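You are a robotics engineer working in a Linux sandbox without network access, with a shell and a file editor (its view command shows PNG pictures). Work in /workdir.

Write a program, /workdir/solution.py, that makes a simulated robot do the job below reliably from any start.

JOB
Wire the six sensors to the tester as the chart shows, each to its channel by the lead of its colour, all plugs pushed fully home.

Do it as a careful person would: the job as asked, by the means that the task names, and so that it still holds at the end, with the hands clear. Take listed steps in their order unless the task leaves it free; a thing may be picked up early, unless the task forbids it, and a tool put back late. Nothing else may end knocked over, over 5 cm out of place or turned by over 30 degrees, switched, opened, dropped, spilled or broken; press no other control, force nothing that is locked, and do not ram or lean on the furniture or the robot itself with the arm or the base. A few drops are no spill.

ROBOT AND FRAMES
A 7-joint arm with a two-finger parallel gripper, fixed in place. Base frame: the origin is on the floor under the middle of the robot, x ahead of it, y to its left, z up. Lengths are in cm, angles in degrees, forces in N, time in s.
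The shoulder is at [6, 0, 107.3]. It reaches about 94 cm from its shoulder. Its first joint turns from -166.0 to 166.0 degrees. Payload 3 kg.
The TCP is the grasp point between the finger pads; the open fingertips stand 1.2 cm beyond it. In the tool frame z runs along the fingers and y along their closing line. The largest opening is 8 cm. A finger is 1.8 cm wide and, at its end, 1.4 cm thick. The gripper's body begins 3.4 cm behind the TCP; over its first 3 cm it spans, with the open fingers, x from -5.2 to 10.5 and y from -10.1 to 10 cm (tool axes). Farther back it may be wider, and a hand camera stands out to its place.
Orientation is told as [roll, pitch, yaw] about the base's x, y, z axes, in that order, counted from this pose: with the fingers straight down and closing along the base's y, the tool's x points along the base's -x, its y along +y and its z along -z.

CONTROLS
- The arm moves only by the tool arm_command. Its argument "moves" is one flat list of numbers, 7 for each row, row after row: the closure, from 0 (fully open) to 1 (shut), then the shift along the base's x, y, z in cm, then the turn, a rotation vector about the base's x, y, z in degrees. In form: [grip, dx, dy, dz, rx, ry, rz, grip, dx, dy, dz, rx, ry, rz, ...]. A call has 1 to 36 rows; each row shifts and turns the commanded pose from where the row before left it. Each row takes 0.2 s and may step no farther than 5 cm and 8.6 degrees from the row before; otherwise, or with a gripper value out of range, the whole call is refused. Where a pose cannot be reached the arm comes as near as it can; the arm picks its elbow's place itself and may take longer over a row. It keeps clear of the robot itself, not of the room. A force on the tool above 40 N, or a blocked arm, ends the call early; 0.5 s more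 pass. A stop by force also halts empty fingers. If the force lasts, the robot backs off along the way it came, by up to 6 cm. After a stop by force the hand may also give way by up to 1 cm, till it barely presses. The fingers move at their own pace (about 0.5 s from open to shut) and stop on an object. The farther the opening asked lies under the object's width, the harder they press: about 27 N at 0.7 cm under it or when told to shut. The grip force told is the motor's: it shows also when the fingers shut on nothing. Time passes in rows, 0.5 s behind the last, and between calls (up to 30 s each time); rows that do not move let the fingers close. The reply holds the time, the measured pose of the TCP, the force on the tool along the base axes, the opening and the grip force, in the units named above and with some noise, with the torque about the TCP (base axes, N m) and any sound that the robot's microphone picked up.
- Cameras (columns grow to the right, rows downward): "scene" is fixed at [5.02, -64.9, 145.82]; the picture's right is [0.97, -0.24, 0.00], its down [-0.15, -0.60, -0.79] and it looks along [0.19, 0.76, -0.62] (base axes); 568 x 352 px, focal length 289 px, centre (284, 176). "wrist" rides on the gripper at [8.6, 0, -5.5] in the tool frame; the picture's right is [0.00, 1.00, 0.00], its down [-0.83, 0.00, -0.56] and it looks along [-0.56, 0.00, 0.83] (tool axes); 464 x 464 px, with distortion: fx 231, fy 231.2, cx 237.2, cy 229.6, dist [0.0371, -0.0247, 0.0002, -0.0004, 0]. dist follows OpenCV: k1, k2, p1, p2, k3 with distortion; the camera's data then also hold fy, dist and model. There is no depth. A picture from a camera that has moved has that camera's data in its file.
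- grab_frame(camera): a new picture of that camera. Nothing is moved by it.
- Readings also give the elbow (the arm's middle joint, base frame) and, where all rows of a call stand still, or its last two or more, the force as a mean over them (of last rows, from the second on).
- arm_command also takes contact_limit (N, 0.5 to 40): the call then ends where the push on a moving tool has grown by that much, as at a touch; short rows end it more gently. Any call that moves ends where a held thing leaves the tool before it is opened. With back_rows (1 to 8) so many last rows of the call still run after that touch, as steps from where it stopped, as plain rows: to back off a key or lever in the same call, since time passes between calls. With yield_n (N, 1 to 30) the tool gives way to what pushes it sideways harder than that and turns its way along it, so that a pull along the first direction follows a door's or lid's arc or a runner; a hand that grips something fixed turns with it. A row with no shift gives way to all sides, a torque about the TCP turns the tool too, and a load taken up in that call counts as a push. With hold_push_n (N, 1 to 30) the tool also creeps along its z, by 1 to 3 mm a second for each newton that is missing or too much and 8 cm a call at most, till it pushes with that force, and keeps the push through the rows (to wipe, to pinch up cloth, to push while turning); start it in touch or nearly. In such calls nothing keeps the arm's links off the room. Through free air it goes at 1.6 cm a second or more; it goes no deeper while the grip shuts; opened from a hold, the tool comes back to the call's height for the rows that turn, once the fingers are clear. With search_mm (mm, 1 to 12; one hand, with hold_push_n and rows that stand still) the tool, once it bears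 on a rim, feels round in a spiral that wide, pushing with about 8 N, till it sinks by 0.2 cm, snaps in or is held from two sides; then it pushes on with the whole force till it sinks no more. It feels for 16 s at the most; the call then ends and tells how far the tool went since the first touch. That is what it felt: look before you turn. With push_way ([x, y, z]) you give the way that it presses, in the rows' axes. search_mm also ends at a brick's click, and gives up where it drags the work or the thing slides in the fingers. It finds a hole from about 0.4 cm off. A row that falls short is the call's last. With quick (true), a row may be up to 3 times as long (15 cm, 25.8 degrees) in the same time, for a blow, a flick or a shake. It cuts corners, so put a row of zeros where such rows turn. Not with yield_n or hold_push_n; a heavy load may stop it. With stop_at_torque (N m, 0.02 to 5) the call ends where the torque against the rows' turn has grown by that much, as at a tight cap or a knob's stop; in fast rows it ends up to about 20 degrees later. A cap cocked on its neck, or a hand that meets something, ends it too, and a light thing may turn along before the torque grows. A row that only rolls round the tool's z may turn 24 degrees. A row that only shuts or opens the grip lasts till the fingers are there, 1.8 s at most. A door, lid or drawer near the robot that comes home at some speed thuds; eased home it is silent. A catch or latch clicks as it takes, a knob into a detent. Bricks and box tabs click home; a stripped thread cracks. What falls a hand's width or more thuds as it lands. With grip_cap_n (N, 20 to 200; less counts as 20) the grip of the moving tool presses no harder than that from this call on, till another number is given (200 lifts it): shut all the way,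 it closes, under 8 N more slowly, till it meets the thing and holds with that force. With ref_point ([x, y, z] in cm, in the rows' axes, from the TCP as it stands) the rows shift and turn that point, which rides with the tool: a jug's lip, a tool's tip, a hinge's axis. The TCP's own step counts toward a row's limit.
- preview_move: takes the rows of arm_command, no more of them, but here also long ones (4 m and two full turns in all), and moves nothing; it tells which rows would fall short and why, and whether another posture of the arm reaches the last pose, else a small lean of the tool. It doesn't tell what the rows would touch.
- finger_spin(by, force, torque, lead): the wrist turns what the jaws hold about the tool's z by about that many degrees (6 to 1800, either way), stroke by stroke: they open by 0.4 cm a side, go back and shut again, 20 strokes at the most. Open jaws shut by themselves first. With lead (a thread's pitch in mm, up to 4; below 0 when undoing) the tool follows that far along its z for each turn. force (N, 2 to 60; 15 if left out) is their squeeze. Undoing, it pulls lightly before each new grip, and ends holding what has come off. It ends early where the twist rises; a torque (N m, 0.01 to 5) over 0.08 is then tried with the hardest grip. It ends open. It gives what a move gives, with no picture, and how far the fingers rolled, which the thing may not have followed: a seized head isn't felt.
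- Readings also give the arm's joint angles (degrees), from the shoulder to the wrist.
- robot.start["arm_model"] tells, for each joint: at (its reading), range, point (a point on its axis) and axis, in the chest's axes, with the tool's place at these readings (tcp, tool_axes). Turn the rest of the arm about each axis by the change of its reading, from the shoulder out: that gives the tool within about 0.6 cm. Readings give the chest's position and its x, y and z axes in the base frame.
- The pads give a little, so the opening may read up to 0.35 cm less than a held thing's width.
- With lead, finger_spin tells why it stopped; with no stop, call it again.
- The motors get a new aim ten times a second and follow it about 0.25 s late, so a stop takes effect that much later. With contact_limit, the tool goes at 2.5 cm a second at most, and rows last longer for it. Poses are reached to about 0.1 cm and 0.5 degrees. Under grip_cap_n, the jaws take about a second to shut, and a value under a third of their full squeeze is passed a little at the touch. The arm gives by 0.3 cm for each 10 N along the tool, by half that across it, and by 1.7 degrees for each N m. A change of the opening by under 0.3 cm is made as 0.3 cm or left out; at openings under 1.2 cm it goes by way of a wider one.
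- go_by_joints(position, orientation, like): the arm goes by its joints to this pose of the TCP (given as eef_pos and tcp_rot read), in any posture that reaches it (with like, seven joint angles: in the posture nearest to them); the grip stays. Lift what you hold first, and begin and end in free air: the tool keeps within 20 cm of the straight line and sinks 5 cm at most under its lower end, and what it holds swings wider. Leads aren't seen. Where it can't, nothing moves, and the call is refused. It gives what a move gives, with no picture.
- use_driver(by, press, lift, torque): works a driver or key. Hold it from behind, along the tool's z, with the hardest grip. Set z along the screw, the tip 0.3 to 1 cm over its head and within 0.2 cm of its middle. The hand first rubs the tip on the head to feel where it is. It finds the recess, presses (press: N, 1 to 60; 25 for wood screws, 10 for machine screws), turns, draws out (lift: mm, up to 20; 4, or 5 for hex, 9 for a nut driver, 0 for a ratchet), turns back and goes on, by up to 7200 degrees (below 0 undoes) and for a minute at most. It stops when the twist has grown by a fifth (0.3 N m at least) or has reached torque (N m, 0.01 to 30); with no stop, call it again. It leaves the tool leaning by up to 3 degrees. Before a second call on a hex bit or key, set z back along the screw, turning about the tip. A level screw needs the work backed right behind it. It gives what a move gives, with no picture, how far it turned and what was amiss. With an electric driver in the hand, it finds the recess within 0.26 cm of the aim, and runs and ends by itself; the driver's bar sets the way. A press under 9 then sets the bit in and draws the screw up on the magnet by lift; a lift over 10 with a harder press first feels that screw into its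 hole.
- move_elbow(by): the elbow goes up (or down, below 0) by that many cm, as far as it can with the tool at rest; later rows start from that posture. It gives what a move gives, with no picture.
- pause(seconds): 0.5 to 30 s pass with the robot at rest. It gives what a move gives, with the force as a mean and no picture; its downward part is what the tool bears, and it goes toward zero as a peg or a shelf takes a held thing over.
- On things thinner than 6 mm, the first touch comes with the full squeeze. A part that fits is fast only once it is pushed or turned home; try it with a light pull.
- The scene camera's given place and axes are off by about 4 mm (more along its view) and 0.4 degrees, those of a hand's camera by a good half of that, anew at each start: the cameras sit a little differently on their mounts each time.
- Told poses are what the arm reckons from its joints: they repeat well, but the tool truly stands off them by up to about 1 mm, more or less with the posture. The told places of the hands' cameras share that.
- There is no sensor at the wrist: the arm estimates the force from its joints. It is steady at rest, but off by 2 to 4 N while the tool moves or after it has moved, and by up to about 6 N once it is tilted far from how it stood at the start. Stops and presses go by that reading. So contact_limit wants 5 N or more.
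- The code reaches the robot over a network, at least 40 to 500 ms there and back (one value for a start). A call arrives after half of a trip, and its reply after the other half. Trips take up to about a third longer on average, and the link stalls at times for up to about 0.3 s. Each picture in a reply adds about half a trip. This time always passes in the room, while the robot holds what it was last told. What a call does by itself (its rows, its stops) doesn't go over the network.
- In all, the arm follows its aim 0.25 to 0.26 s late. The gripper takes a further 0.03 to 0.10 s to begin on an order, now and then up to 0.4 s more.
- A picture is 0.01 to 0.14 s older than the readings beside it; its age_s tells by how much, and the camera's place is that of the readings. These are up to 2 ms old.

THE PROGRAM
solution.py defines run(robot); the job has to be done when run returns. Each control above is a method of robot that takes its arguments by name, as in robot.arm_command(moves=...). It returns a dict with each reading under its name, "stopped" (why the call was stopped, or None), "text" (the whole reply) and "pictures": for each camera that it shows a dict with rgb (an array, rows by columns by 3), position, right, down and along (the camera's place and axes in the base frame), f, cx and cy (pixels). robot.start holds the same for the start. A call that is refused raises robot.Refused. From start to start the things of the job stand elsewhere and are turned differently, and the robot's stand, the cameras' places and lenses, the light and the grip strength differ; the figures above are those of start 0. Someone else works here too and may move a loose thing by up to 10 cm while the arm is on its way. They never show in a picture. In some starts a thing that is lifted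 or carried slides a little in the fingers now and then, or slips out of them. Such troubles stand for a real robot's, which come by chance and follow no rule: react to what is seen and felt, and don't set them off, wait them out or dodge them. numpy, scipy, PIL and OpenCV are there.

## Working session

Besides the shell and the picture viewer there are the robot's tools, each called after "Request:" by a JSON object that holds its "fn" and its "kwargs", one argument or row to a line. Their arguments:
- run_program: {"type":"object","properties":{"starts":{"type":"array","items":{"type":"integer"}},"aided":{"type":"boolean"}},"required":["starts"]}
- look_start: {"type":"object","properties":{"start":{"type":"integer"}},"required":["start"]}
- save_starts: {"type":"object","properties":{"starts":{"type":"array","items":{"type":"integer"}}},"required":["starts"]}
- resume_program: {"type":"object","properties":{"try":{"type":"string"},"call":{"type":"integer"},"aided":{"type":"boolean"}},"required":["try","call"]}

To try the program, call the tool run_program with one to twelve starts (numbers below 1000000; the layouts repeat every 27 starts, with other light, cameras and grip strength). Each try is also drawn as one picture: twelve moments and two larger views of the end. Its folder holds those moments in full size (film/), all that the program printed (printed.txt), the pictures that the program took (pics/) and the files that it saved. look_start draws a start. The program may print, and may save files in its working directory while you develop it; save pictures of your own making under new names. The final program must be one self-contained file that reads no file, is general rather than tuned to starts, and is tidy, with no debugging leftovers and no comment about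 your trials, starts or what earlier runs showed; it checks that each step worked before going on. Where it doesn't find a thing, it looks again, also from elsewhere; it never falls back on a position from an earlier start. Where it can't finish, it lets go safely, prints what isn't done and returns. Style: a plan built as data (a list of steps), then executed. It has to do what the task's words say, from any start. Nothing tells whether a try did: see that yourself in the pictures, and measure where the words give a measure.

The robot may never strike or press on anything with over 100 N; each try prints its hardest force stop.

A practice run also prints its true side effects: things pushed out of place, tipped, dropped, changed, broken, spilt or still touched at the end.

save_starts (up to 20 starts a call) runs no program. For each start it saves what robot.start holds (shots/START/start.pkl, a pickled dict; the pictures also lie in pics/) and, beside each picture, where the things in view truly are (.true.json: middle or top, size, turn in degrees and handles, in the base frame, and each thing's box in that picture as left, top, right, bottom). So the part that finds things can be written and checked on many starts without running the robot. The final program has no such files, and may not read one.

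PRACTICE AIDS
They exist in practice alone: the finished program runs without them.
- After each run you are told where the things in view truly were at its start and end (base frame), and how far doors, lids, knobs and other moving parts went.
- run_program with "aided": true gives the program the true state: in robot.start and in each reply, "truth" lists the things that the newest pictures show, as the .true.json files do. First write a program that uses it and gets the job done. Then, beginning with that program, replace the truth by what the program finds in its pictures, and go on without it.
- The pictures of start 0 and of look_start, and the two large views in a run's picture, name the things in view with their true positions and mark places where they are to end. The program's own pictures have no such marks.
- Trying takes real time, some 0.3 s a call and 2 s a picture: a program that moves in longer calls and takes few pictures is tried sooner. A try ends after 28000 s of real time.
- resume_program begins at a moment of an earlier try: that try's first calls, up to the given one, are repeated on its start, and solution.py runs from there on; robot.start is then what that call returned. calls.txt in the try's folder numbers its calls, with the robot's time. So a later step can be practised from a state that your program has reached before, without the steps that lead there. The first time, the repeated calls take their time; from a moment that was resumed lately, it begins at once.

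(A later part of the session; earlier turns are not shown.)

```bash
cd /workdir; dev/sm 011
```

```text
011_start0 ['633', '1201.5'] open ['B', '3'] y-ryp-rowpwo x -1.50..-1.43 
  99 RED; 136 * is_home T(-1.64,20.11,11.50 y9 l17 r-1) F[-1.2,1.5,-0.4] gap 2.83 g0 OOR; 
  137 ORANGE; 162 * take T(-22.62,-32.35,9.80 y-88 l20) F[2.8,2.3,1.2] gap 2.83 g0 OOR; 164 * take T(-22.55,-32.49,9.14 y-88 l20 r-1) F[0.7,0.3,-0.6] gap 2.83 g0 OOR; 165 * take T(-22.53,-32.53,8.37 y-88 l19 r-1) F[-0.3,0.5,-0.1] gap 2.83 g0 OOR; 168 take -> False G(P(-22.6,-32.8 y-89) -0.4 c0.0 y-89 l20); 170 G(P(-22.6,-32.8 y-89) -0.4 c3.0 y-89 l20); 171 * take T(-22.60,-32.48,9.36 y-89 l20) F[1.1,1.0,-0.6] gap 2.83 g0 OOR; 173 * take T(-22.56,-32.57,8.79 y-88 l19 r-1) F[2.0,0.6,1.0] gap 2.83 g0 OOR; 174 * take T(-22.55,-32.61,8.04 y-88 l19 r-1) F[1.9,-1.5,0.7] gap 2.83 g0 OOR; 177 take -> False ; 179 G(P(-22.6,-32.8 y-89) -4.1 c5.5 y-90 l5); 184 * take T(-22.53,-28.82,1.42 y-90 l5) F[1.3,1.4,0.1] gap 0.28 g27; 184 free_place P(-16.0,-34.8 y-45); 
  242 BLUE; 243 * connect T(-1.90,17.26,12.14 y15 l4 r2) F[2.0,1.9,0.3] gap 2.83 g0 OOR; 245 * connect T(-1.87,17.37,12.11 y15 l4 r2) F[2.4,0.8,1.0] gap 2.83 g0 OOR; 246 G(P(-6.1,42.5 y26) -7.2 c5.9 y24 l5); 247 * take T(-1.95,17.38,12.15 y15 l4 r2) F[0.6,-1.9,-0.5] gap 2.83 g0 OOR; 249 * take T(-2.03,17.55,12.10 y15 l4 r2) F[0.8,-0.1,-1.7] gap 2.83 g0 OOR; 250 * take T(-2.07,17.56,11.98 y15 l4 r2) F[-0.5,2.5,-1.4] gap 2.83 g0 OOR; 253 take -> False ; 254 * connect T(-2.19,17.76,15.05 y15 l4 r2) F[0.4,-1.4,-0.4] gap 2.83 g0 OOR; 255 G(P(-6.1,42.5 y26) -8.8 c6.1 y22 l5); 256 * take T(-2.25,17.92,15.03 y15 l4 r2) F[1.6,-0.4,-1.6] gap 2.83 g0 OOR; 258 * take T(-2.32,17.87,14.96 y15 l5 r2) F[-0.3,2.2,-1.3] gap 2.83 g0 OOR; 259 * take T(-2.44,18.06,14.75 y15 l5 r3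) F[0.9,1.6,-1.7] gap 2.83 g0 OOR; 262 take -> False ; 263 * connect T(-2.43,17.91,17.92 y15 l5 r3) F[1.2,-0.0,-0.1] gap 2.83 g0 OOR; 264 G(P(-6.1,42.5 y26) -10.4 c6.3 y24 l5); 265 * take T(-3.15,18.72,17.55 y16 l5 r2) F[1.8,0.5,-0.8] gap 2.83 g0 OOR; 267 * take T(-3.32,18.83,17.44 y16 l5 r2) F[2.3,1.3,-0.3] gap 2.83 g0 OOR; 268 * take T(-4.30,19.89,15.48 y15 l6 r3) F[1.3,-0.3,-1.3] gap 2.83 g0 OOR; 271 take -> False ; 272 * connect T(-4.28,19.75,18.59 y15 l6 r2) F[1.5,1.3,-2.3] gap 2.83 g0 OOR; 273 G(P(-6.0,42.4 y30) -5.5 c6.4 y26 l15); 274 * take T(-4.36,19.89,18.60 y15 l6 r3) F[0.8,1.1,-0.9] gap 2.83 g0 OOR; 276 * take T(-4.35,19.86,18.44 y15 l6 r2) F[1.2,-0.2,-1.0] gap 2.83 g0 OOR; 277 * take T(-4.32,19.98,18.34 y15 l6 r2) F[2.8,2.8,1.9] gap 2.83 g0 OOR; 280 * take T(-4.28,19.87,20.49 y14 l6 r3) F[1.1,1.2,-1.4] gap 2.83 g0 OOR; 280 take -> False ; 281 * connect T(-4.27,19.91,20.35 y14 l6 r3) F[1.3,-1.0,-1.3] gap 2.83 g0 OOR; 282 G(P(-6.0,42.4 y29) -11.9 c6.5 y19 l5); 283 * take T(-4.36,20.02,20.27 y14 l6 r3) F[0.1,-0.2,-1.4] gap 2.83 g0 OOR; 285 * take T(-4.51,20.13,20.03 y14 l6 r3) F[1.2,2.2,0.1] gap 2.83 g0 OOR; 286 * take T(-4.62,20.23,19.70 y14 l6 r3) F[2.0,2.5,0.6] gap 2.83 g0 OOR; 289 * take T(-4.62,20.13,21.39 y14 l6 r3) F[1.2,1.2,-1.4] gap 2.83 g0 OOR; 289 take -> False ; 290 * connect T(-4.63,20.24,21.25 y14 l6 r3) F[2.1,1.6,-2.8] gap 2.83 g0 OOR; 292 * connect T(-4.63,20.35,21.15 y14 l6 r3) F[2.7,0.6,-1.4] gap 2.83 g0 OOR; 293 G(P(-6.0,42.4 y29) -13.5 c6.7 y26 l5); 294 * take T(-4.79,20.51,21.03 y14 l6 r3) F[2.3,0.6,0.0] gap 2.83 g0 OOR; 296 * take T(-4.97,20.68,20.67 y15 l7 r3) F[1.0,1.1,-1.0] gap 2.83 g0 OOR; 297 * take T(-5.18,20.81,20.38 y15 l7 r3) F[2.7,-1.1,-1.2] gap 2.83 g0 OOR; 300 * take T(-5.15,20.69,21.77 y15 l7 r3) F[-1.1,0.9,0.6] gap 2.83 g0 OOR;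 300 take -> False ; 301 * connect T(-5.22,20.82,21.81 y15 l7 r3) F[2.5,2.7,1.3] gap 2.83 g0 OOR; 303 * connect T(-5.19,20.91,21.55 y15 l7 r3) F[0.2,1.9,-0.4] gap 2.83 g0 OOR; 304 G(P(-6.0,42.5 y30) -15.1 c6.9 y24 l5); 305 * take T(-5.42,21.13,21.42 y15 l7 r3) F[1.8,1.4,-1.8] gap 2.83 g0 OOR; 307 * take T(-5.70,21.33,21.04 y15 l7 r3) F[4.0,2.6,-0.9] gap 2.83 g0 OOR; 308 * take T(-5.91,21.55,20.60 y15 l7 r3) F[2.3,1.1,-0.4] gap 2.83 g0 OOR; 311 * take T(-5.91,21.39,22.18 y15 l7 r3) F[2.0,1.8,-0.3] gap 2.83 g0 OOR; 311 take -> False ; 312 * connect T(-5.87,21.49,22.05 y15 l7 r3) F[1.0,1.3,-0.6] gap 2.83 g0 OOR; 314 * connect T(-5.86,21.49,22.06 y15 l7 r3) F[1.1,1.4,-0.7] gap 2.83 g0 OOR; 315 G(P(-6.1,42.5 y27) -4.0 c7.3 y10 l25); 316 * take T(-5.96,21.59,22.08 y15 l7 r3) F[2.7,-1.1,-2.5] gap 2.83 g0 OOR; 318 * take T(-5.95,21.62,21.88 y15 l8 r3) F[0.6,0.6,0.0] gap 2.83 g0 OOR; 319 * take T(-5.90,21.75,21.72 y15 l8 r3) F[1.8,0.9,-0.1] gap 2.83 g0 OOR; 322 * take T(-5.86,21.63,23.04 y15 l8 r3) F[0.5,1.5,0.0] gap 2.83 g0 OOR; 322 take -> False ; 323 * connect T(-5.85,21.61,23.03 y15 l8 r3) F[0.6,1.5,0.0] gap 2.83 g0 OOR; 325 * connect T(-5.84,21.68,22.84 y15 l8 r3) F[1.3,0.7,-2.2] gap 2.83 g0 OOR; 326 G(P(-6.0,42.4 y28) -7.2 c8.9 y25 l5); 327 * take T(-5.91,21.83,22.73 y15 l8 r3) F[0.3,2.2,1.6] gap 2.83 g0 OOR; 329 * take T(-5.92,21.80,22.63 y15 l8 r3) F[0.6,1.8,-1.7] gap 2.83 g0 OOR; 330 * take T(-5.92,21.82,22.54 y15 l8 r3) F[2.4,2.0,-1.5] gap 2.83 g0 OOR; 333 * take T(-5.80,21.67,23.87 y15 l8 r3) F[1.6,0.7,-0.9] gap 2.83 g0 OOR; 333 take -> False ; 334 * connect T(-5.90,21.81,23.79 y15 l8 r3) F[2.7,1.4,-1.4] gap 2.83 g0 OOR; 336 * connect T(-5.83,21.83,23.62 y15 l9 r3) F[1.1,-0.9,-1.0] gap 2.83 g0 OOR; 337 G(P(-6.0,42.5 y28) -8.8 c9.1 y21 l5); 338 * take T(-5.81,21.94,23.49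 y15 l9 r3) F[2.2,2.4,0.6] gap 2.83 g0 OOR; 340 * take T(-5.85,21.97,23.36 y15 l9 r3) F[0.7,2.1,-0.1] gap 2.83 g0 OOR; 341 * take T(-5.87,22.00,23.23 y15 l9 r3) F[1.2,3.7,1.8] gap 2.83 g0 OOR; 344 * take T(-5.90,21.87,24.26 y15 l9 r3) F[0.6,1.8,-0.1] gap 2.83 g0 OOR; 344 take -> False ; 345 * connect T(-5.85,21.96,24.22 y15 l9 r3) F[2.3,-0.7,-0.7] gap 2.83 g0 OOR; 347 * connect T(-5.82,22.02,23.99 y15 l9 r3) F[1.2,1.9,0.9] gap 2.83 g0 OOR; 348 G(P(-5.9,42.5 y27) -10.4 c9.3 y21 l5); 349 * take T(-5.87,22.01,23.99 y15 l9 r3) F[1.3,1.8,-0.9] gap 2.83 g0 OOR; 351 * take T(-5.93,22.15,23.81 y15 l9 r3) F[-0.5,0.8,-0.9] gap 2.83 g0 OOR; 352 * take T(-6.03,22.14,23.55 y15 l9 r3) F[0.1,1.4,-1.3] gap 2.83 g0 OOR; 355 * take T(-5.95,22.05,24.68 y15 l9 r3) F[1.4,0.2,-1.1] gap 2.83 g0 OOR; 355 take -> False ; 356 * connect T(-5.99,22.16,24.59 y15 l9 r3) F[2.3,0.1,-0.8] gap 2.83 g0 OOR; 358 * connect T(-5.87,22.16,24.61 y15 l9 r3) F[0.8,1.4,0.7] gap 2.83 g0 OOR; 359 G(P(-6.0,42.6 y27) -5.6 c9.4 y25 l15); 360 * take T(-5.97,22.15,24.49 y15 l9 r3) F[2.2,0.7,-1.5] gap 2.83 g0 OOR; 362 * take T(-5.98,22.27,24.32 y15 l10 r4) F[1.8,2.1,-2.1] gap 2.83 g0 OOR; 363 * take T(-5.93,22.26,24.13 y15 l10 r4) F[0.6,1.6,-2.5] gap 2.83 g0 OOR; 366 * take T(-5.87,22.15,25.23 y15 l10 r4) F[1.3,0.9,0.3] gap 2.83 g0 OOR; 366 take -> False ; 
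  366 INSPECT; 367 * inspect T(-5.79,22.24,24.89 y15 l10 r4) F[0.5,0.9,-1.2] gap 2.83 g0 OOR; 
  374 BLUE; 375 * connect T(-6.94,25.24,11.88 y35 l15 r2) F[-0.6,0.1,0.0] gap 2.83 g0 OOR; 376 G(P(-6.1,42.3 y32) -7.0 c5.9 y26 l5); 377 * take T(-6.94,25.25,11.93 y35 l15 r2) F[-0.8,0.6,-1.5] gap 2.83 g0 OOR; 379 * take T(-6.96,25.27,11.91 y35 l15 r2) F[-0.8,0.7,-1.5] gap 2.83 g0 OOR; 380 * take T(-7.10,25.31,11.78 y35 l15 r2) F[1.6,1.9,-0.9] gap 2.83 g0 OOR; 383 take -> False ; 384 * connect T(-7.21,25.46,14.90 y35 l15 r2) F[2.1,-0.7,-2.3] gap 2.83 g0 OOR; 385 G(P(-6.1,42.5 y30) -8.7 c6.1 y21 l5); 386 * take T(-7.21,25.45,14.90 y35 l15 r2) F[2.1,-0.8,-2.2] gap 2.83 g0 OOR; 388 * take T(-7.21,25.47,14.79 y35 l15 r2) F[0.1,1.8,1.5] gap 2.83 g0 OOR; 390 * take T(-7.46,24.92,11.64 y27 l14 r2) F[2.8,0.4,0.5] gap 2.83 g0 OOR; 393 take -> False ; 394 * connect T(-7.45,24.96,14.71 y27 l14 r2) F[1.5,1.8,1.4] gap 2.83 g0 OOR; 395 G(P(-6.0,42.4 y29) -10.3 c6.3 y22 l5); 396 * take T(-7.46,24.96,14.73 y27 l14 r2) F[1.5,1.8,1.5] gap 2.83 g0 OOR; 398 * take T(-7.46,24.97,14.73 y27 l14 r2) F[1.5,1.8,1.5] gap 2.83 g0 OOR; 400 * take T(-8.07,24.61,10.51 y20 l12 r2) F[2.0,0.4,-0.4] gap 2.83 g0 OOR; 403 take -> False ; 404 * connect T(-8.19,24.69,13.56 y20 l12 r2) F[1.3,1.0,-1.8] gap 2.83 g0 OOR; 405 G(P(-6.1,42.4 y30) -5.5 c6.4 y27 l15); 406 * take T(-8.18,24.68,13.56 y20 l12 r2) F[1.2,1.0,-1.7] gap 2.83 g0 OOR; 408 * take T(-8.10,24.67,13.48 y20 l12 r2) F[1.4,1.5,-2.1] gap 2.83 g0 OOR; 409 * take T(-7.68,24.76,11.40 y18 l14 r3) F[0.9,1.4,-1.9] gap 2.83 g0 OOR; 412 take -> False ; 413 * connect T(-7.71,24.92,14.50 y18 l14 r3) F[2.0,1.5,-0.8] gap 2.83 g0 OOR; 414 G(P(-6.0,42.5 y29) -11.9 c6.5 y25 l5); 415 * take T(-7.70,24.92,14.50 y18 l14 r3) F[2.0,1.5,-0.8] gap 2.83 g0 OOR; 417 * take T(-7.80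,24.95,14.37 y18 l14 r3) F[0.8,1.5,-1.1] gap 2.83 g0 OOR; 419 * take T(-8.95,24.94,10.25 y16 l12 r3) F[0.9,2.4,-2.2] gap 2.83 g0 OOR; 422 take -> False ; 423 * connect T(-8.93,25.00,13.35 y16 l12 r3) F[0.9,1.6,-1.0] gap 2.83 g0 OOR; 424 G(P(-6.1,42.4 y28) -13.5 c6.7 y27 l5); 425 * take T(-9.08,25.08,13.36 y16 l12 r3) F[1.7,1.4,-1.0] gap 2.83 g0 OOR; 427 * take T(-9.16,25.11,13.24 y16 l12 r3) F[1.4,2.6,0.4] gap 2.83 g0 OOR; 428 * take T(-9.13,25.11,13.01 y16 l12 r3) F[2.8,3.4,-1.5] gap 2.83 g0 OOR; 431 take -> False ; 432 * connect T(-9.14,25.09,16.13 y16 l12 r3) F[1.9,0.7,-0.6] gap 2.83 g0 OOR; 434 * connect T(-9.14,25.09,16.13 y16 l12 r3) F[1.8,0.6,-0.6] gap 2.83 g0 OOR; 435 G(P(-6.0,42.4 y29) -15.1 c6.9 y25 l5); 436 * take T(-9.23,25.11,16.13 y16 l12 r3) F[2.0,1.8,2.6] gap 2.83 g0 OOR; 438 * take T(-9.33,25.26,16.00 y16 l12 r3) F[2.6,-0.8,-0.6] gap 2.83 g0 OOR; 439 * take T(-9.32,25.15,15.81 y16 l12 r3) F[0.7,-0.0,-0.5] gap 2.83 g0 OOR; 442 take -> False ; 443 * connect T(-9.37,25.15,18.92 y16 l12 r3) F[1.4,0.4,-0.7] gap 2.83 g0 OOR; 445 * connect T(-9.37,25.15,18.92 y16 l12 r3) F[1.3,0.3,-0.7] gap 2.83 g0 OOR; 446 G(P(-6.1,42.5 y29) -4.0 c7.4 y33 l15); 447 * take T(-9.37,25.15,18.92 y16 l12 r3) F[1.3,0.4,-0.6] gap 2.83 g0 OOR; 449 * take T(-9.24,25.16,18.86 y16 l12 r3) F[0.9,-0.0,-0.4] gap 2.83 g0 OOR; 451 * take T(-5.59,24.15,11.40 y13 l15 r4) F[0.9,-0.7,-0.2] gap 2.83 g0 OOR; 454 take -> False ; 455 * connect T(-5.58,24.25,14.45 y13 l15 r4) F[0.9,1.3,-0.8] gap 2.83 g0 OOR; 456 G(P(-6.0,42.5 y27) -7.2 c8.9 y26 l5); 457 * take T(-5.58,24.25,14.47 y13 l15 r4) F[1.0,1.3,-0.8] gap 2.83 g0 OOR; 459 * take T(-5.57,24.24,14.47 y13 l15 r4) F[-1.5,0.7,1.9] gap 2.83 g0 OOR; 460 * take T(-5.63,23.61,11.77 y11 l14 r4) F[1.0,2.3,-0.7] gap 2.83 g0 OOR; 463 take -> False ; 464 * connect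 T(-5.70,23.85,14.80 y12 l14 r4) F[0.7,3.3,-1.8] gap 2.83 g0 OOR; 465 G(P(-6.0,42.5 y27) -8.8 c9.1 y20 l5); 466 * take T(-5.70,23.85,14.81 y12 l14 r4) F[0.8,3.4,-1.8] gap 2.83 g0 OOR; 468 * take T(-5.68,23.87,14.76 y12 l14 r4) F[-0.2,3.8,0.9] gap 2.83 g0 OOR; 470 * take T(-6.87,23.44,9.17 y7 l12 r4) F[2.7,0.7,-0.2] gap 2.83 g0 OOR; 473 take -> False ; 474 * connect T(-6.93,23.62,12.24 y7 l12 r4) F[1.3,1.2,0.0] gap 2.83 g0 OOR; 475 G(P(-6.0,42.5 y26) -10.4 c9.3 y21 l5); 476 * take T(-6.92,23.61,12.24 y7 l12 r4) F[1.3,1.3,0.0] gap 2.83 g0 OOR; 478 * take T(-6.98,23.61,12.18 y7 l12 r4) F[1.6,0.6,-0.9] gap 2.83 g0 OOR; 479 * take T(-7.70,23.73,10.04 y7 l11 r3) F[0.9,-0.4,0.3] gap 2.83 g0 OOR; 482 take -> False ; 483 * connect T(-7.71,23.86,13.10 y7 l11 r3) F[0.7,-0.1,-2.0] gap 2.83 g0 OOR; 484 G(P(-6.0,42.5 y27) -5.6 c9.4 y27 l15); 485 * take T(-7.71,23.85,13.10 y7 l11 r3) F[0.8,-0.1,-2.0] gap 2.83 g0 OOR; 487 * take T(-7.71,23.85,13.10 y7 l11 r3) F[0.7,-0.1,-2.0] gap 2.83 g0 OOR; 488 * take T(-7.43,24.09,11.23 y8 l12 r4) F[1.3,-0.3,0.1] gap 2.83 g0 OOR; 491 take -> False ; 
  491 INSPECT; 492 * inspect T(-7.33,24.13,14.23 y9 l12 r4) F[-0.5,-0.4,1.1] gap 2.83 g0 OOR; 
  499 BLUE; 500 * connect T(-6.88,25.09,11.98 y34 l14 r2) F[1.1,1.8,0.5] gap 2.83 g0 OOR; 501 G(P(-6.1,42.4 y29) -7.1 c5.9 y27 l5); 502 * take T(-6.87,25.08,11.96 y34 l15 r2) F[1.3,2.7,0.7] gap 2.83 g0 OOR; 504 * take T(-6.87,25.08,11.96 y34 l15 r2) F[1.3,2.6,0.6] gap 2.83 g0 OOR; 505 * take T(-6.94,25.10,11.71 y34 l14 r2) F[-0.7,1.8,-0.2] gap 2.83 g0 OOR; 508 take -> False ; 509 * connect T(-7.04,25.25,14.77 y34 l15 r2) F[-0.3,1.5,0.4] gap 2.83 g0 OOR; 510 G(P(-6.0,42.5 y29) -8.7 c6.1 y21 l5); 511 * take T(-7.03,25.23,14.77 y34 l15 r2) F[-0.2,1.5,0.3] gap 2.83 g0 OOR; 513 * take T(-6.93,25.19,14.72 y34 l14 r2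) F[-0.1,0.2,0.5] gap 2.83 g0 OOR; 515 * take T(-7.42,24.92,11.62 y27 l13 r2) F[2.5,-0.1,-0.4] gap 2.83 g0 OOR; 518 take -> False ; 519 * connect T(-7.40,25.02,14.60 y27 l13 r2) F[0.9,2.6,-0.7] gap 2.83 g0 OOR; 520 G(P(-6.0,42.4 y29) -10.3 c6.3 y22 l5); 521 * take T(-7.41,25.01,14.62 y27 l13 r2) F[1.5,2.3,-0.4] gap 2.83 g0 OOR; 523 * take T(-7.41,25.00,14.62 y27 l13 r2) F[1.5,2.3,-0.4] gap 2.83 g0 OOR; 525 * take T(-8.39,24.51,9.27 y18 l12 r2) F[1.1,1.0,1.4] gap 2.83 g0 OOR; 528 take -> False ; 529 * connect T(-8.37,24.61,12.36 y19 l12 r2) F[1.4,1.6,0.3] gap 2.83 g0 OOR; 530 G(P(-6.1,42.4 y30) -5.5 c6.4 y25 l15); 531 * take T(-8.38,24.62,12.37 y18 l12 r2) F[1.2,1.8,0.4] gap 2.83 g0 OOR; 533 * take T(-8.37,24.62,12.33 y18 l12 r2) F[-0.3,1.1,-0.9] gap 2.83 g0 OOR; 534 * take T(-8.12,24.63,11.28 y17 l12 r3) F[0.4,0.5,0.0] gap 2.83 g0 OOR; 537 take -> False ; 538 * connect T(-8.16,24.77,14.39 y17 l12 r3) F[1.5,1.5,-0.8] gap 2.83 g0 OOR; 539 G(P(-6.0,42.5 y29) -11.9 c6.5 y26 l5); 540 * take T(-8.16,24.77,14.38 y17 l12 r3) F[1.6,1.4,-0.9] gap 2.83 g0 OOR; 542 * take T(-8.26,24.77,14.26 y17 l12 r3) F[1.2,1.6,0.0] gap 2.83 g0 OOR; 543 * take T(-8.17,24.78,14.07 y18 l12 r3) F[2.2,0.9,-0.1] gap 2.83 g0 OOR; 546 take -> False ; 547 * connect T(-8.23,24.72,17.13 y17 l12 r3) F[0.9,-1.2,-0.5] gap 2.83 g0 OOR; 549 * connect T(-8.12,24.74,17.11 y18 l12 r3) F[1.3,-0.0,-0.2] gap 2.83 g0 OOR; 550 G(P(-6.0,42.5 y28) -13.6 c6.7 y28 l5); 551 * take T(-8.20,24.72,17.01 y17 l12 r3) F[0.9,0.1,0.5] gap 2.83 g0 OOR; 553 * take T(-8.26,24.82,16.95 y18 l12 r3) F[1.6,0.9,-0.1] gap 2.83 g0 OOR; 554 * take T(-8.25,24.82,16.78 y18 l12 r3) F[-0.2,2.4,0.2] gap 2.83 g0 OOR; 557 take -> False ; 558 * connect T(-8.32,24.80,19.89 y17 l12 r3) F[0.7,2.8,-1.1] gap 2.83 g0 OOR; 560 * connect T(-8.32,24.80,19.89 y18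 l12 r3) F[0.8,2.7,-1.1] gap 2.83 g0 OOR; 561 G(P(-6.0,42.5 y27) -15.2 c6.9 y26 l5); 562 * take T(-8.42,24.82,19.89 y17 l12 r3) F[1.9,2.5,-0.2] gap 2.83 g0 OOR; 564 * take T(-8.56,24.85,19.64 y17 l12 r3) F[1.8,2.1,0.0] gap 2.83 g0 OOR; 565 * take T(-8.58,24.92,19.46 y17 l12 r3) F[0.8,1.2,1.1] gap 2.83 g0 OOR; 568 take -> False ; 569 * connect T(-8.53,24.67,22.57 y17 l12 r3) F[0.5,1.9,-0.7] gap 2.83 g0 OOR; 571 * connect T(-8.35,24.68,22.51 y17 l12 r3) F[-0.4,1.9,-1.1] gap 2.83 g0 OOR; 572 G(P(-6.0,42.5 y27) -4.0 c7.1 y11 l25); 573 * take T(-8.34,24.67,22.41 y17 l12 r3) F[-0.1,1.8,2.2] gap 2.83 g0 OOR; 575 * take T(-8.35,24.79,22.35 y17 l12 r3) F[0.5,1.6,-1.3] gap 2.83 g0 OOR; 576 * take T(-8.26,24.78,22.16 y17 l12 r3) F[2.8,3.5,-0.7] gap 2.83 g0 OOR; 579 * take T(-8.14,24.56,24.31 y17 l13 r3) F[1.9,1.5,-0.9] gap 2.83 g0 OOR; 579 take -> False ; 580 * connect T(-8.14,24.66,24.23 y17 l13 r3) F[2.7,2.7,-0.2] gap 2.83 g0 OOR; 582 * connect T(-8.14,24.65,24.23 y17 l13 r3) F[2.7,2.7,-0.3] gap 2.83 g0 OOR; 583 G(P(-6.0,42.6 y25) -7.3 c8.9 y25 l5); 584 * take T(-8.14,24.65,24.23 y17 l13 r3) F[2.6,2.7,-0.2] gap 2.83 g0 OOR; 586 * take T(-8.23,24.68,24.12 y17 l13 r3) F[1.1,0.5,1.0] gap 2.83 g0 OOR; 587 * take T(-8.08,24.60,23.83 y17 l13 r3) F[1.2,2.1,0.7] gap 2.83 g0 OOR; 590 * take T(-8.04,24.46,25.34 y17 l13 r3) F[0.7,0.7,-0.6] gap 2.83 g0 OOR; 590 take -> False ; 591 * connect T(-8.04,24.47,25.23 y17 l13 r3) F[0.5,1.1,-0.2] gap 2.83 g0 OOR; 593 * connect T(-8.04,24.47,25.23 y17 l13 r3) F[0.5,1.1,-0.2] gap 2.83 g0 OOR; 594 G(P(-6.0,42.5 y24) -8.9 c9.1 y19 l5); 595 * take T(-8.04,24.47,25.24 y17 l13 r3) F[0.4,1.1,-0.3] gap 2.83 g0 OOR; 597 * take T(-8.02,24.58,25.10 y17 l13 r3) F[1.3,1.4,-0.4] gap 2.83 g0 OOR; 598 * take T(-7.92,24.48,24.91 y16 l13 r3) F[1.1,2.3,0.1] gap 2.83 g0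 OOR; 601 * take T(-7.90,24.34,26.29 y16 l13 r3) F[1.9,1.0,0.4] gap 2.83 g0 OOR; 601 take -> False ; 602 * connect T(-7.88,24.46,26.18 y16 l13 r3) F[1.2,1.6,-0.5] gap 2.83 g0 OOR; 604 * connect T(-7.86,24.45,26.07 y16 l13 r3) F[0.7,0.9,-0.4] gap 2.83 g0 OOR; 605 G(P(-6.0,42.5 y26) -10.4 c9.3 y21 l5); 606 * take T(-7.88,24.44,25.98 y16 l13 r3) F[1.4,0.4,1.6] gap 2.83 g0 OOR; 608 * take T(-7.87,24.47,25.85 y16 l13 r3) F[1.4,0.6,-0.6] gap 2.83 g0 OOR; 609 * take T(-7.88,24.47,25.59 y16 l13 r3) F[0.8,1.5,-0.7] gap 2.83 g0 OOR; 612 * take T(-7.82,24.34,26.89 y16 l13 r3) F[2.5,0.6,-0.7] gap 2.83 g0 OOR; 612 take -> False ; 613 * connect T(-7.79,24.42,26.72 y16 l13 r4) F[2.6,0.2,-1.1] gap 2.83 g0 OOR; 615 * connect T(-7.80,24.45,26.64 y16 l13 r4) F[2.2,1.0,-0.5] gap 2.83 g0 OOR; 616 G(P(-6.0,42.6 y25) -5.7 c9.4 y25 l15); 617 * take T(-7.80,24.43,26.54 y16 l13 r4) F[2.8,2.0,-0.4] gap 2.83 g0 OOR; 619 * take T(-7.79,24.43,26.54 y16 l13 r4) F[3.5,1.3,0.5] gap 2.83 g0 OOR; 620 * take T(-7.77,24.47,26.29 y16 l13 r4) F[1.6,-0.2,0.9] gap 2.83 g0 OOR; 623 * take T(-7.69,24.36,27.41 y16 l13 r4) F[0.9,0.6,-0.9] gap 2.83 g0 OOR; 623 take -> False ; 
  623 INSPECT; 624 * inspect T(-7.51,24.30,26.95 y16 l14 r3) F[0.4,1.5,1.0] gap 2.83 g0 OOR; 
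011_start6 ['321', '986.8'] open [] ybrypbr-wpw- x -1.56..-1.41 
  25 YELLOW; 33 * hoist T(-14.92,12.88,23.17 y22 l44) F[0.6,-0.5,-1.2] gap 1.33 g29 OOR; 33 hoist() -> False; 33 free_place P(-10.0,17.0 y7); 38 * connect T(-9.37,16.85,11.14 y6 l16) F[-1.1,-1.7,0.5] gap 2.82 g0 OOR; 62 * take T(-25.41,15.84,11.07 y-88 l19 r-1) F[0.3,-1.3,0.0] gap 2.82 g0 OOR; 64 * take T(-25.39,15.86,10.97 y-88 l19 r-1) F[0.4,-0.8,0.6] gap 2.82 g0 OOR; 68 take -> False G(P(-26.0,15.6 y-95) -0.4 c0.0 y-95 l20); 70 G(P(-26.0,15.5 y-94) -0.4 c3.0 y-94 l20); 71 * take T(-25.56,15.94,11.12 y-88 l19 r-1) F[2.3,1.1,1.2] gap 2.82 g0 OOR; 73 * take T(-25.57,15.96,10.94 y-88 l18 r-1) F[1.6,0.4,1.8] gap 2.82 g0 OOR; 77 take -> False ; 79 G(P(-26.0,15.5 y-95) -4.1 c5.5 y-96 l5); 84 * take T(-25.64,19.63,1.49 y-97 l5) F[0.5,-1.2,3.6] gap 0.27 g30; 84 free_place P(-20.0,19.5 y-47); 
  256 PURPLE; 264 * hoist T(-14.92,-6.26,39.84 y-5 l39) F[-1.1,1.3,-1.7] gap 1.33 g29 OOR; 264 hoist() -> False; 264 free_place P(-22.0,-4.5 y-39); 286 push(9) -> False; 286 withdraw(9); 291 * insert T(-1.97,-19.98,5.02 y2 l19 r-1) F[-10.9,0.2,0.8] gap 1.33 g29 snap it sank and bears again, or is held from two sides; [0.59, 0.46, 0.03]; 
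011_start16 ['400', '1116.5']        ~~~^^^^^^^^^
IndexError: index -1 is out of bounds for axis 0 with size 0 ------------  
  67 YELLOW; 97 * carry T(-22.74,8.50,6.28 y-93 l20) F[-1.4,-0.4,-0.5] gap 1.30 g35 OOR; 97 carry(3) -> False; 97 free_place P(-16.0,9.1 y-46); 98 * lay_down T(-22.76,8.51,6.58 y-93 l20) F[-1.6,0.9,-2.1] gap 1.30 g35 OOR; 98 sink(); 104 * take T(-22.42,8.67,11.02 y-92 l19) F[-0.1,0.4,-0.2] gap 2.81 g0 OOR; 109 * carry T(-22.68,9.23,3.78 y-95 l20) F[-1.0,-1.1,-0.7] gap 1.30 g35 OOR; 109 carry(3) -> False; 109 free_place P(-16.0,10.3 y-48); 110 * lay_down T(-22.73,9.22,4.18 y-95 l20) F[-0.5,0.8,-1.0] gap 1.30 g35 OOR; 110 sink(); 116 * take T(-22.27,9.21,11.07 y-91 l19) F[0.0,0.4,1.8] gap 2.81 g0 OOR; 118 * take T(-22.42,9.25,10.05 y-92 l19) F[-0.8,0.4,0.4] gap 2.81 g0 OOR; 121 * carry T(-22.55,9.75,3.16 y-95 l20) F[-0.8,-0.2,-1.6] gap 1.30 g35 OOR; 121 carry(3) -> False; 121 free_place P(-16.0,10.9 y-48); 122 * lay_down T(-22.58,9.75,3.46 y-95 l20) F[-0.5,0.6,-0.8] gap 1.30 g35 OOR; 122 sink(); 128 * take T(-22.06,9.83,11.10 y-90 l19 r-1) F[-0.6,-1.1,-1.3] gap 2.81 g0 OOR; 133 * carry T(-22.44,10.06,2.91 y-96 l20) F[-0.4,-1.8,0.1] gap 1.30 g35 OOR; 133 carry(3) -> False; 133 free_place P(-16.0,11.4 y-48); 134 * lay_down T(-22.44,10.06,3.21 y-96 l20) F[-0.9,-0.4,-1.2] gap 1.30 g35 OOR; 134 sink(); 138 * connect T(-22.46,10.06,8.94 y-96 l15) F[-0.4,0.4,-1.0] gap 2.81 g0 OOR; 140 * take T(-22.44,10.04,9.34 y-96 l15) F[-0.8,0.1,-1.0] gap 2.81 g0 OOR; 142 * take T(-22.47,10.04,8.51 y-96 l16) F[-1.1,-1.4,0.8] gap 2.81 g0 OOR; 145 * carry T(-22.49,10.03,1.55 y-97 l20) F[-0.6,0.6,0.8] gap 1.30 g35 the arm was blocked (arm near the robot's body); the OOR; 145 carry(3) -> False; 145 free_place P(-16.0,11.7 y-48); 146 * lay_down T(-22.44,10.01,2.44 y-97 l20)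 F[-0.9,-0.9,0.4] gap 1.30 g35 the arm was blocked (arm near the robot's body); the OOR; 146 sink(); 150 * connect T(-22.46,10.02,9.11 y-97 l15) F[-1.0,-0.7,-1.4] gap 2.81 g0 OOR; 152 * take T(-22.49,10.04,9.48 y-97 l15) F[-2.2,0.6,-0.3] gap 2.81 g0 OOR; 154 * take T(-22.44,10.01,9.28 y-97 l15) F[-2.5,0.4,0.9] gap 2.81 g0 OOR; 157 * take T(-22.44,10.01,9.28 y-97 l15) F[-2.3,0.1,0.9] gap 2.81 g0 OOR; 157 take -> False G(P(-22.4,9.8 y-96) -0.4 c0.0 y-96 l20); 158 * connect T(-22.45,10.01,9.28 y-97 l15) F[-2.3,0.3,0.9] gap 2.81 g0 OOR; 159 start_afresh(yellow); 159 regrip(0); 160 * regrip T(-22.45,10.01,9.28 y-97 l15) F[-2.5,0.3,0.9] gap 2.81 g0 OOR; 162 * regrip T(-4.77,30.09,5.45 y-10 l19) F[-0.2,-0.8,-0.4] gap 2.81 g0 the force on the tool changed by as much as was ask; 164 regrip -> False; 166 G(P(-22.4,9.7 y-96) -0.4 c3.0 y-96 l20); 167 * take T(-22.09,10.04,11.02 y-90 l19 r-1) F[0.4,-0.6,0.8] gap 2.81 g0 OOR; 169 * take T(-22.07,10.02,10.19 y-91 l19) F[-1.6,-1.1,1.5] gap 2.81 g0 OOR; 173 * hoist T(-14.86,10.41,35.23 y18 l41) F[0.9,3.8,-3.1] gap 1.30 g35 the force on the tool changed by as much as was ask; 173 hoist() -> False; 173 free_place P(-16.0,11.7 y-48); 185 * hoist T(-15.00,11.61,36.45 y26 l40) F[-0.4,3.8,-5.5] gap 1.30 g35 the force on the tool changed by as much as was ask; 185 hoist() -> False; 185 free_place P(-12.0,17.4 y-5); 197 * hoist T(-12.36,17.33,41.02 y32 l38) F[1.3,2.3,-4.5] gap 1.32 g35 the force on the tool changed by as much as was ask; 197 hoist() -> False; 197 free_place P(-16.0,11.3 y11); 209 * hoist T(-14.90,11.25,36.40 y28 l40) F[-0.1,3.1,-6.1] gap 1.36 g36 the force on the tool changed by as much as was ask; 209 hoist() -> False; 209 free_place P(-22.0,15.1 y6); 
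  213 RED; 221 * hoist T(-7.21,-11.13,11.34 y8 l32) F[-1.8,-1.4,-1.5] gap 0.00 g28 thud the held thing left the tool; the commanded pose is; 221 hoist() -> False; 231 * hoist T(-7.38,-4.07,5.18 y10 l24) F[-1.5,0.4,-0.4] gap 0.00 g27 the held thing left the tool; the commanded pose is; 231 hoist() -> False; 
  271 WHITE; 286 hold[-0.09, -0.44, -6.11, 0.83]; 
011_start20 ['288', '833.7'] open [] ybrypbr-wpw- x -1.53..-1.49 
  189 RED; 193 G(P(-2.6,-3.1 y-3) -5.7 c5.7 y-1 l5); 198 * take T(-8.31,-2.89,1.45 y-1 l6) F[0.3,-0.8,1.2] gap 0.31 g29; 198 free_place P(-16.0,4.8 y-2); 
011_start22 ['283', '804.1'] open [] ybrypbr-wpw- x -1.55..-1.46 
  25 WHITE; 43 push(8) -> False; 43 withdraw(8); 48 * insert T(-2.37,-10.88,4.85 y-1 l18 r-1) F[-9.4,-1.0,1.5] gap 1.32 g31 [0.28, 0.43, -0.11]; 
  70 RED; 94 G(P(-22.7,24.9 y89) -4.1 c7.2 y113 l5); 99 * take T(-22.74,20.78,1.55 y113 l5) F[0.7,-0.2,-0.9] gap 0.30 g31; 99 free_place P(-12.0,16.9 y45); 101 * lay_down T(-14.50,14.38,2.21 y43 l5) F[-1.2,-0.1,-0.9] gap 0.30 g31 the force on the tool changed by as much as was aske; 
  233 YELLOW; 266 hold[0.26, -0.36, 0.37, 0.9]; 
011_start26 ['305', '887.6'] open [] ybrypbr-wpw- x -1.49..-1.42 
  101 YELLOW; 132 hold[0.23, -0.39, 0.84, 0.91]; 
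  139 RED; 170 hold[0.24, -0.4, 1.38, 0.86]; 179 seated(red,2) -> None; 179 regrip(2); 182 * regrip T(-2.14,19.85,4.94 y-0 l20) F[1.1,-0.9,-0.8] gap 0.00 g24; 184 regrip -> False; 184 survey([red]); 189 G(P(-1.9,19.0 y6) -4.1 c6.2 y7 l15); 194 * take T(-5.92,18.55,1.59 y7 l15) F[2.3,0.1,0.2] gap 0.29 g31; 194 free_place P(-24.0,17.0 y3); 
  214 ORANGE; 229 hold[0.22, -0.38, 0.15, 0.91]; 
  252 WHITE; 270 push(8) -> False; 270 withdraw(8); 275 * insert T(-1.97,-10.99,5.09 y-0 l19) F[-7.0,-0.5,0.7] gap 1.30 g31 snap it sank and bears again, or is held from two sides; [0.54, 0.56, 0.1]; 
```

```bash
cd /workdir; rm -f v/a.png; python3 - <<'EOF'
import cv2,glob,numpy as np
ims=[]
for r,idx in (('011_start0',(2,4,5,6,8)),('011_start16',(2,3,4,6,11))):
    fs=sorted(glob.glob(f'runs/{r}/film/*.png'))
    for i in idx:
        im=cv2.imread(fs[i]); im=cv2.resize(im,(380,int(380*im.shape[0]/im.shape[1]))); cv2.putText(im,fs[i].split('/')[-1],(4,16),0,0.5,(0,255,255),1); ims.append(im)
cv2.imwrite('v/a.png',np.vstack([np.hstack(ims[:5]),np.hstack(ims[5:])]))
EOF
ls runs/011_start0/pics | head -4; cat runs/011_start0/pics/$(ls runs/011_start0/pics | grep json | head -1) | head -c 600
```

```text
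000_scene.json
000_scene.png
000_wrist.json
000_wrist.png
{"position": [5.02, -64.9, 145.82], "right": [0.9701, -0.2425, 0.0], "down": [-0.1499, -0.5996, -0.7861], "along": [0.1907, 0.7627, -0.618], "f": 289.3, "cx": 284.0, "cy": 176.0, "age_s": 0.072}
```

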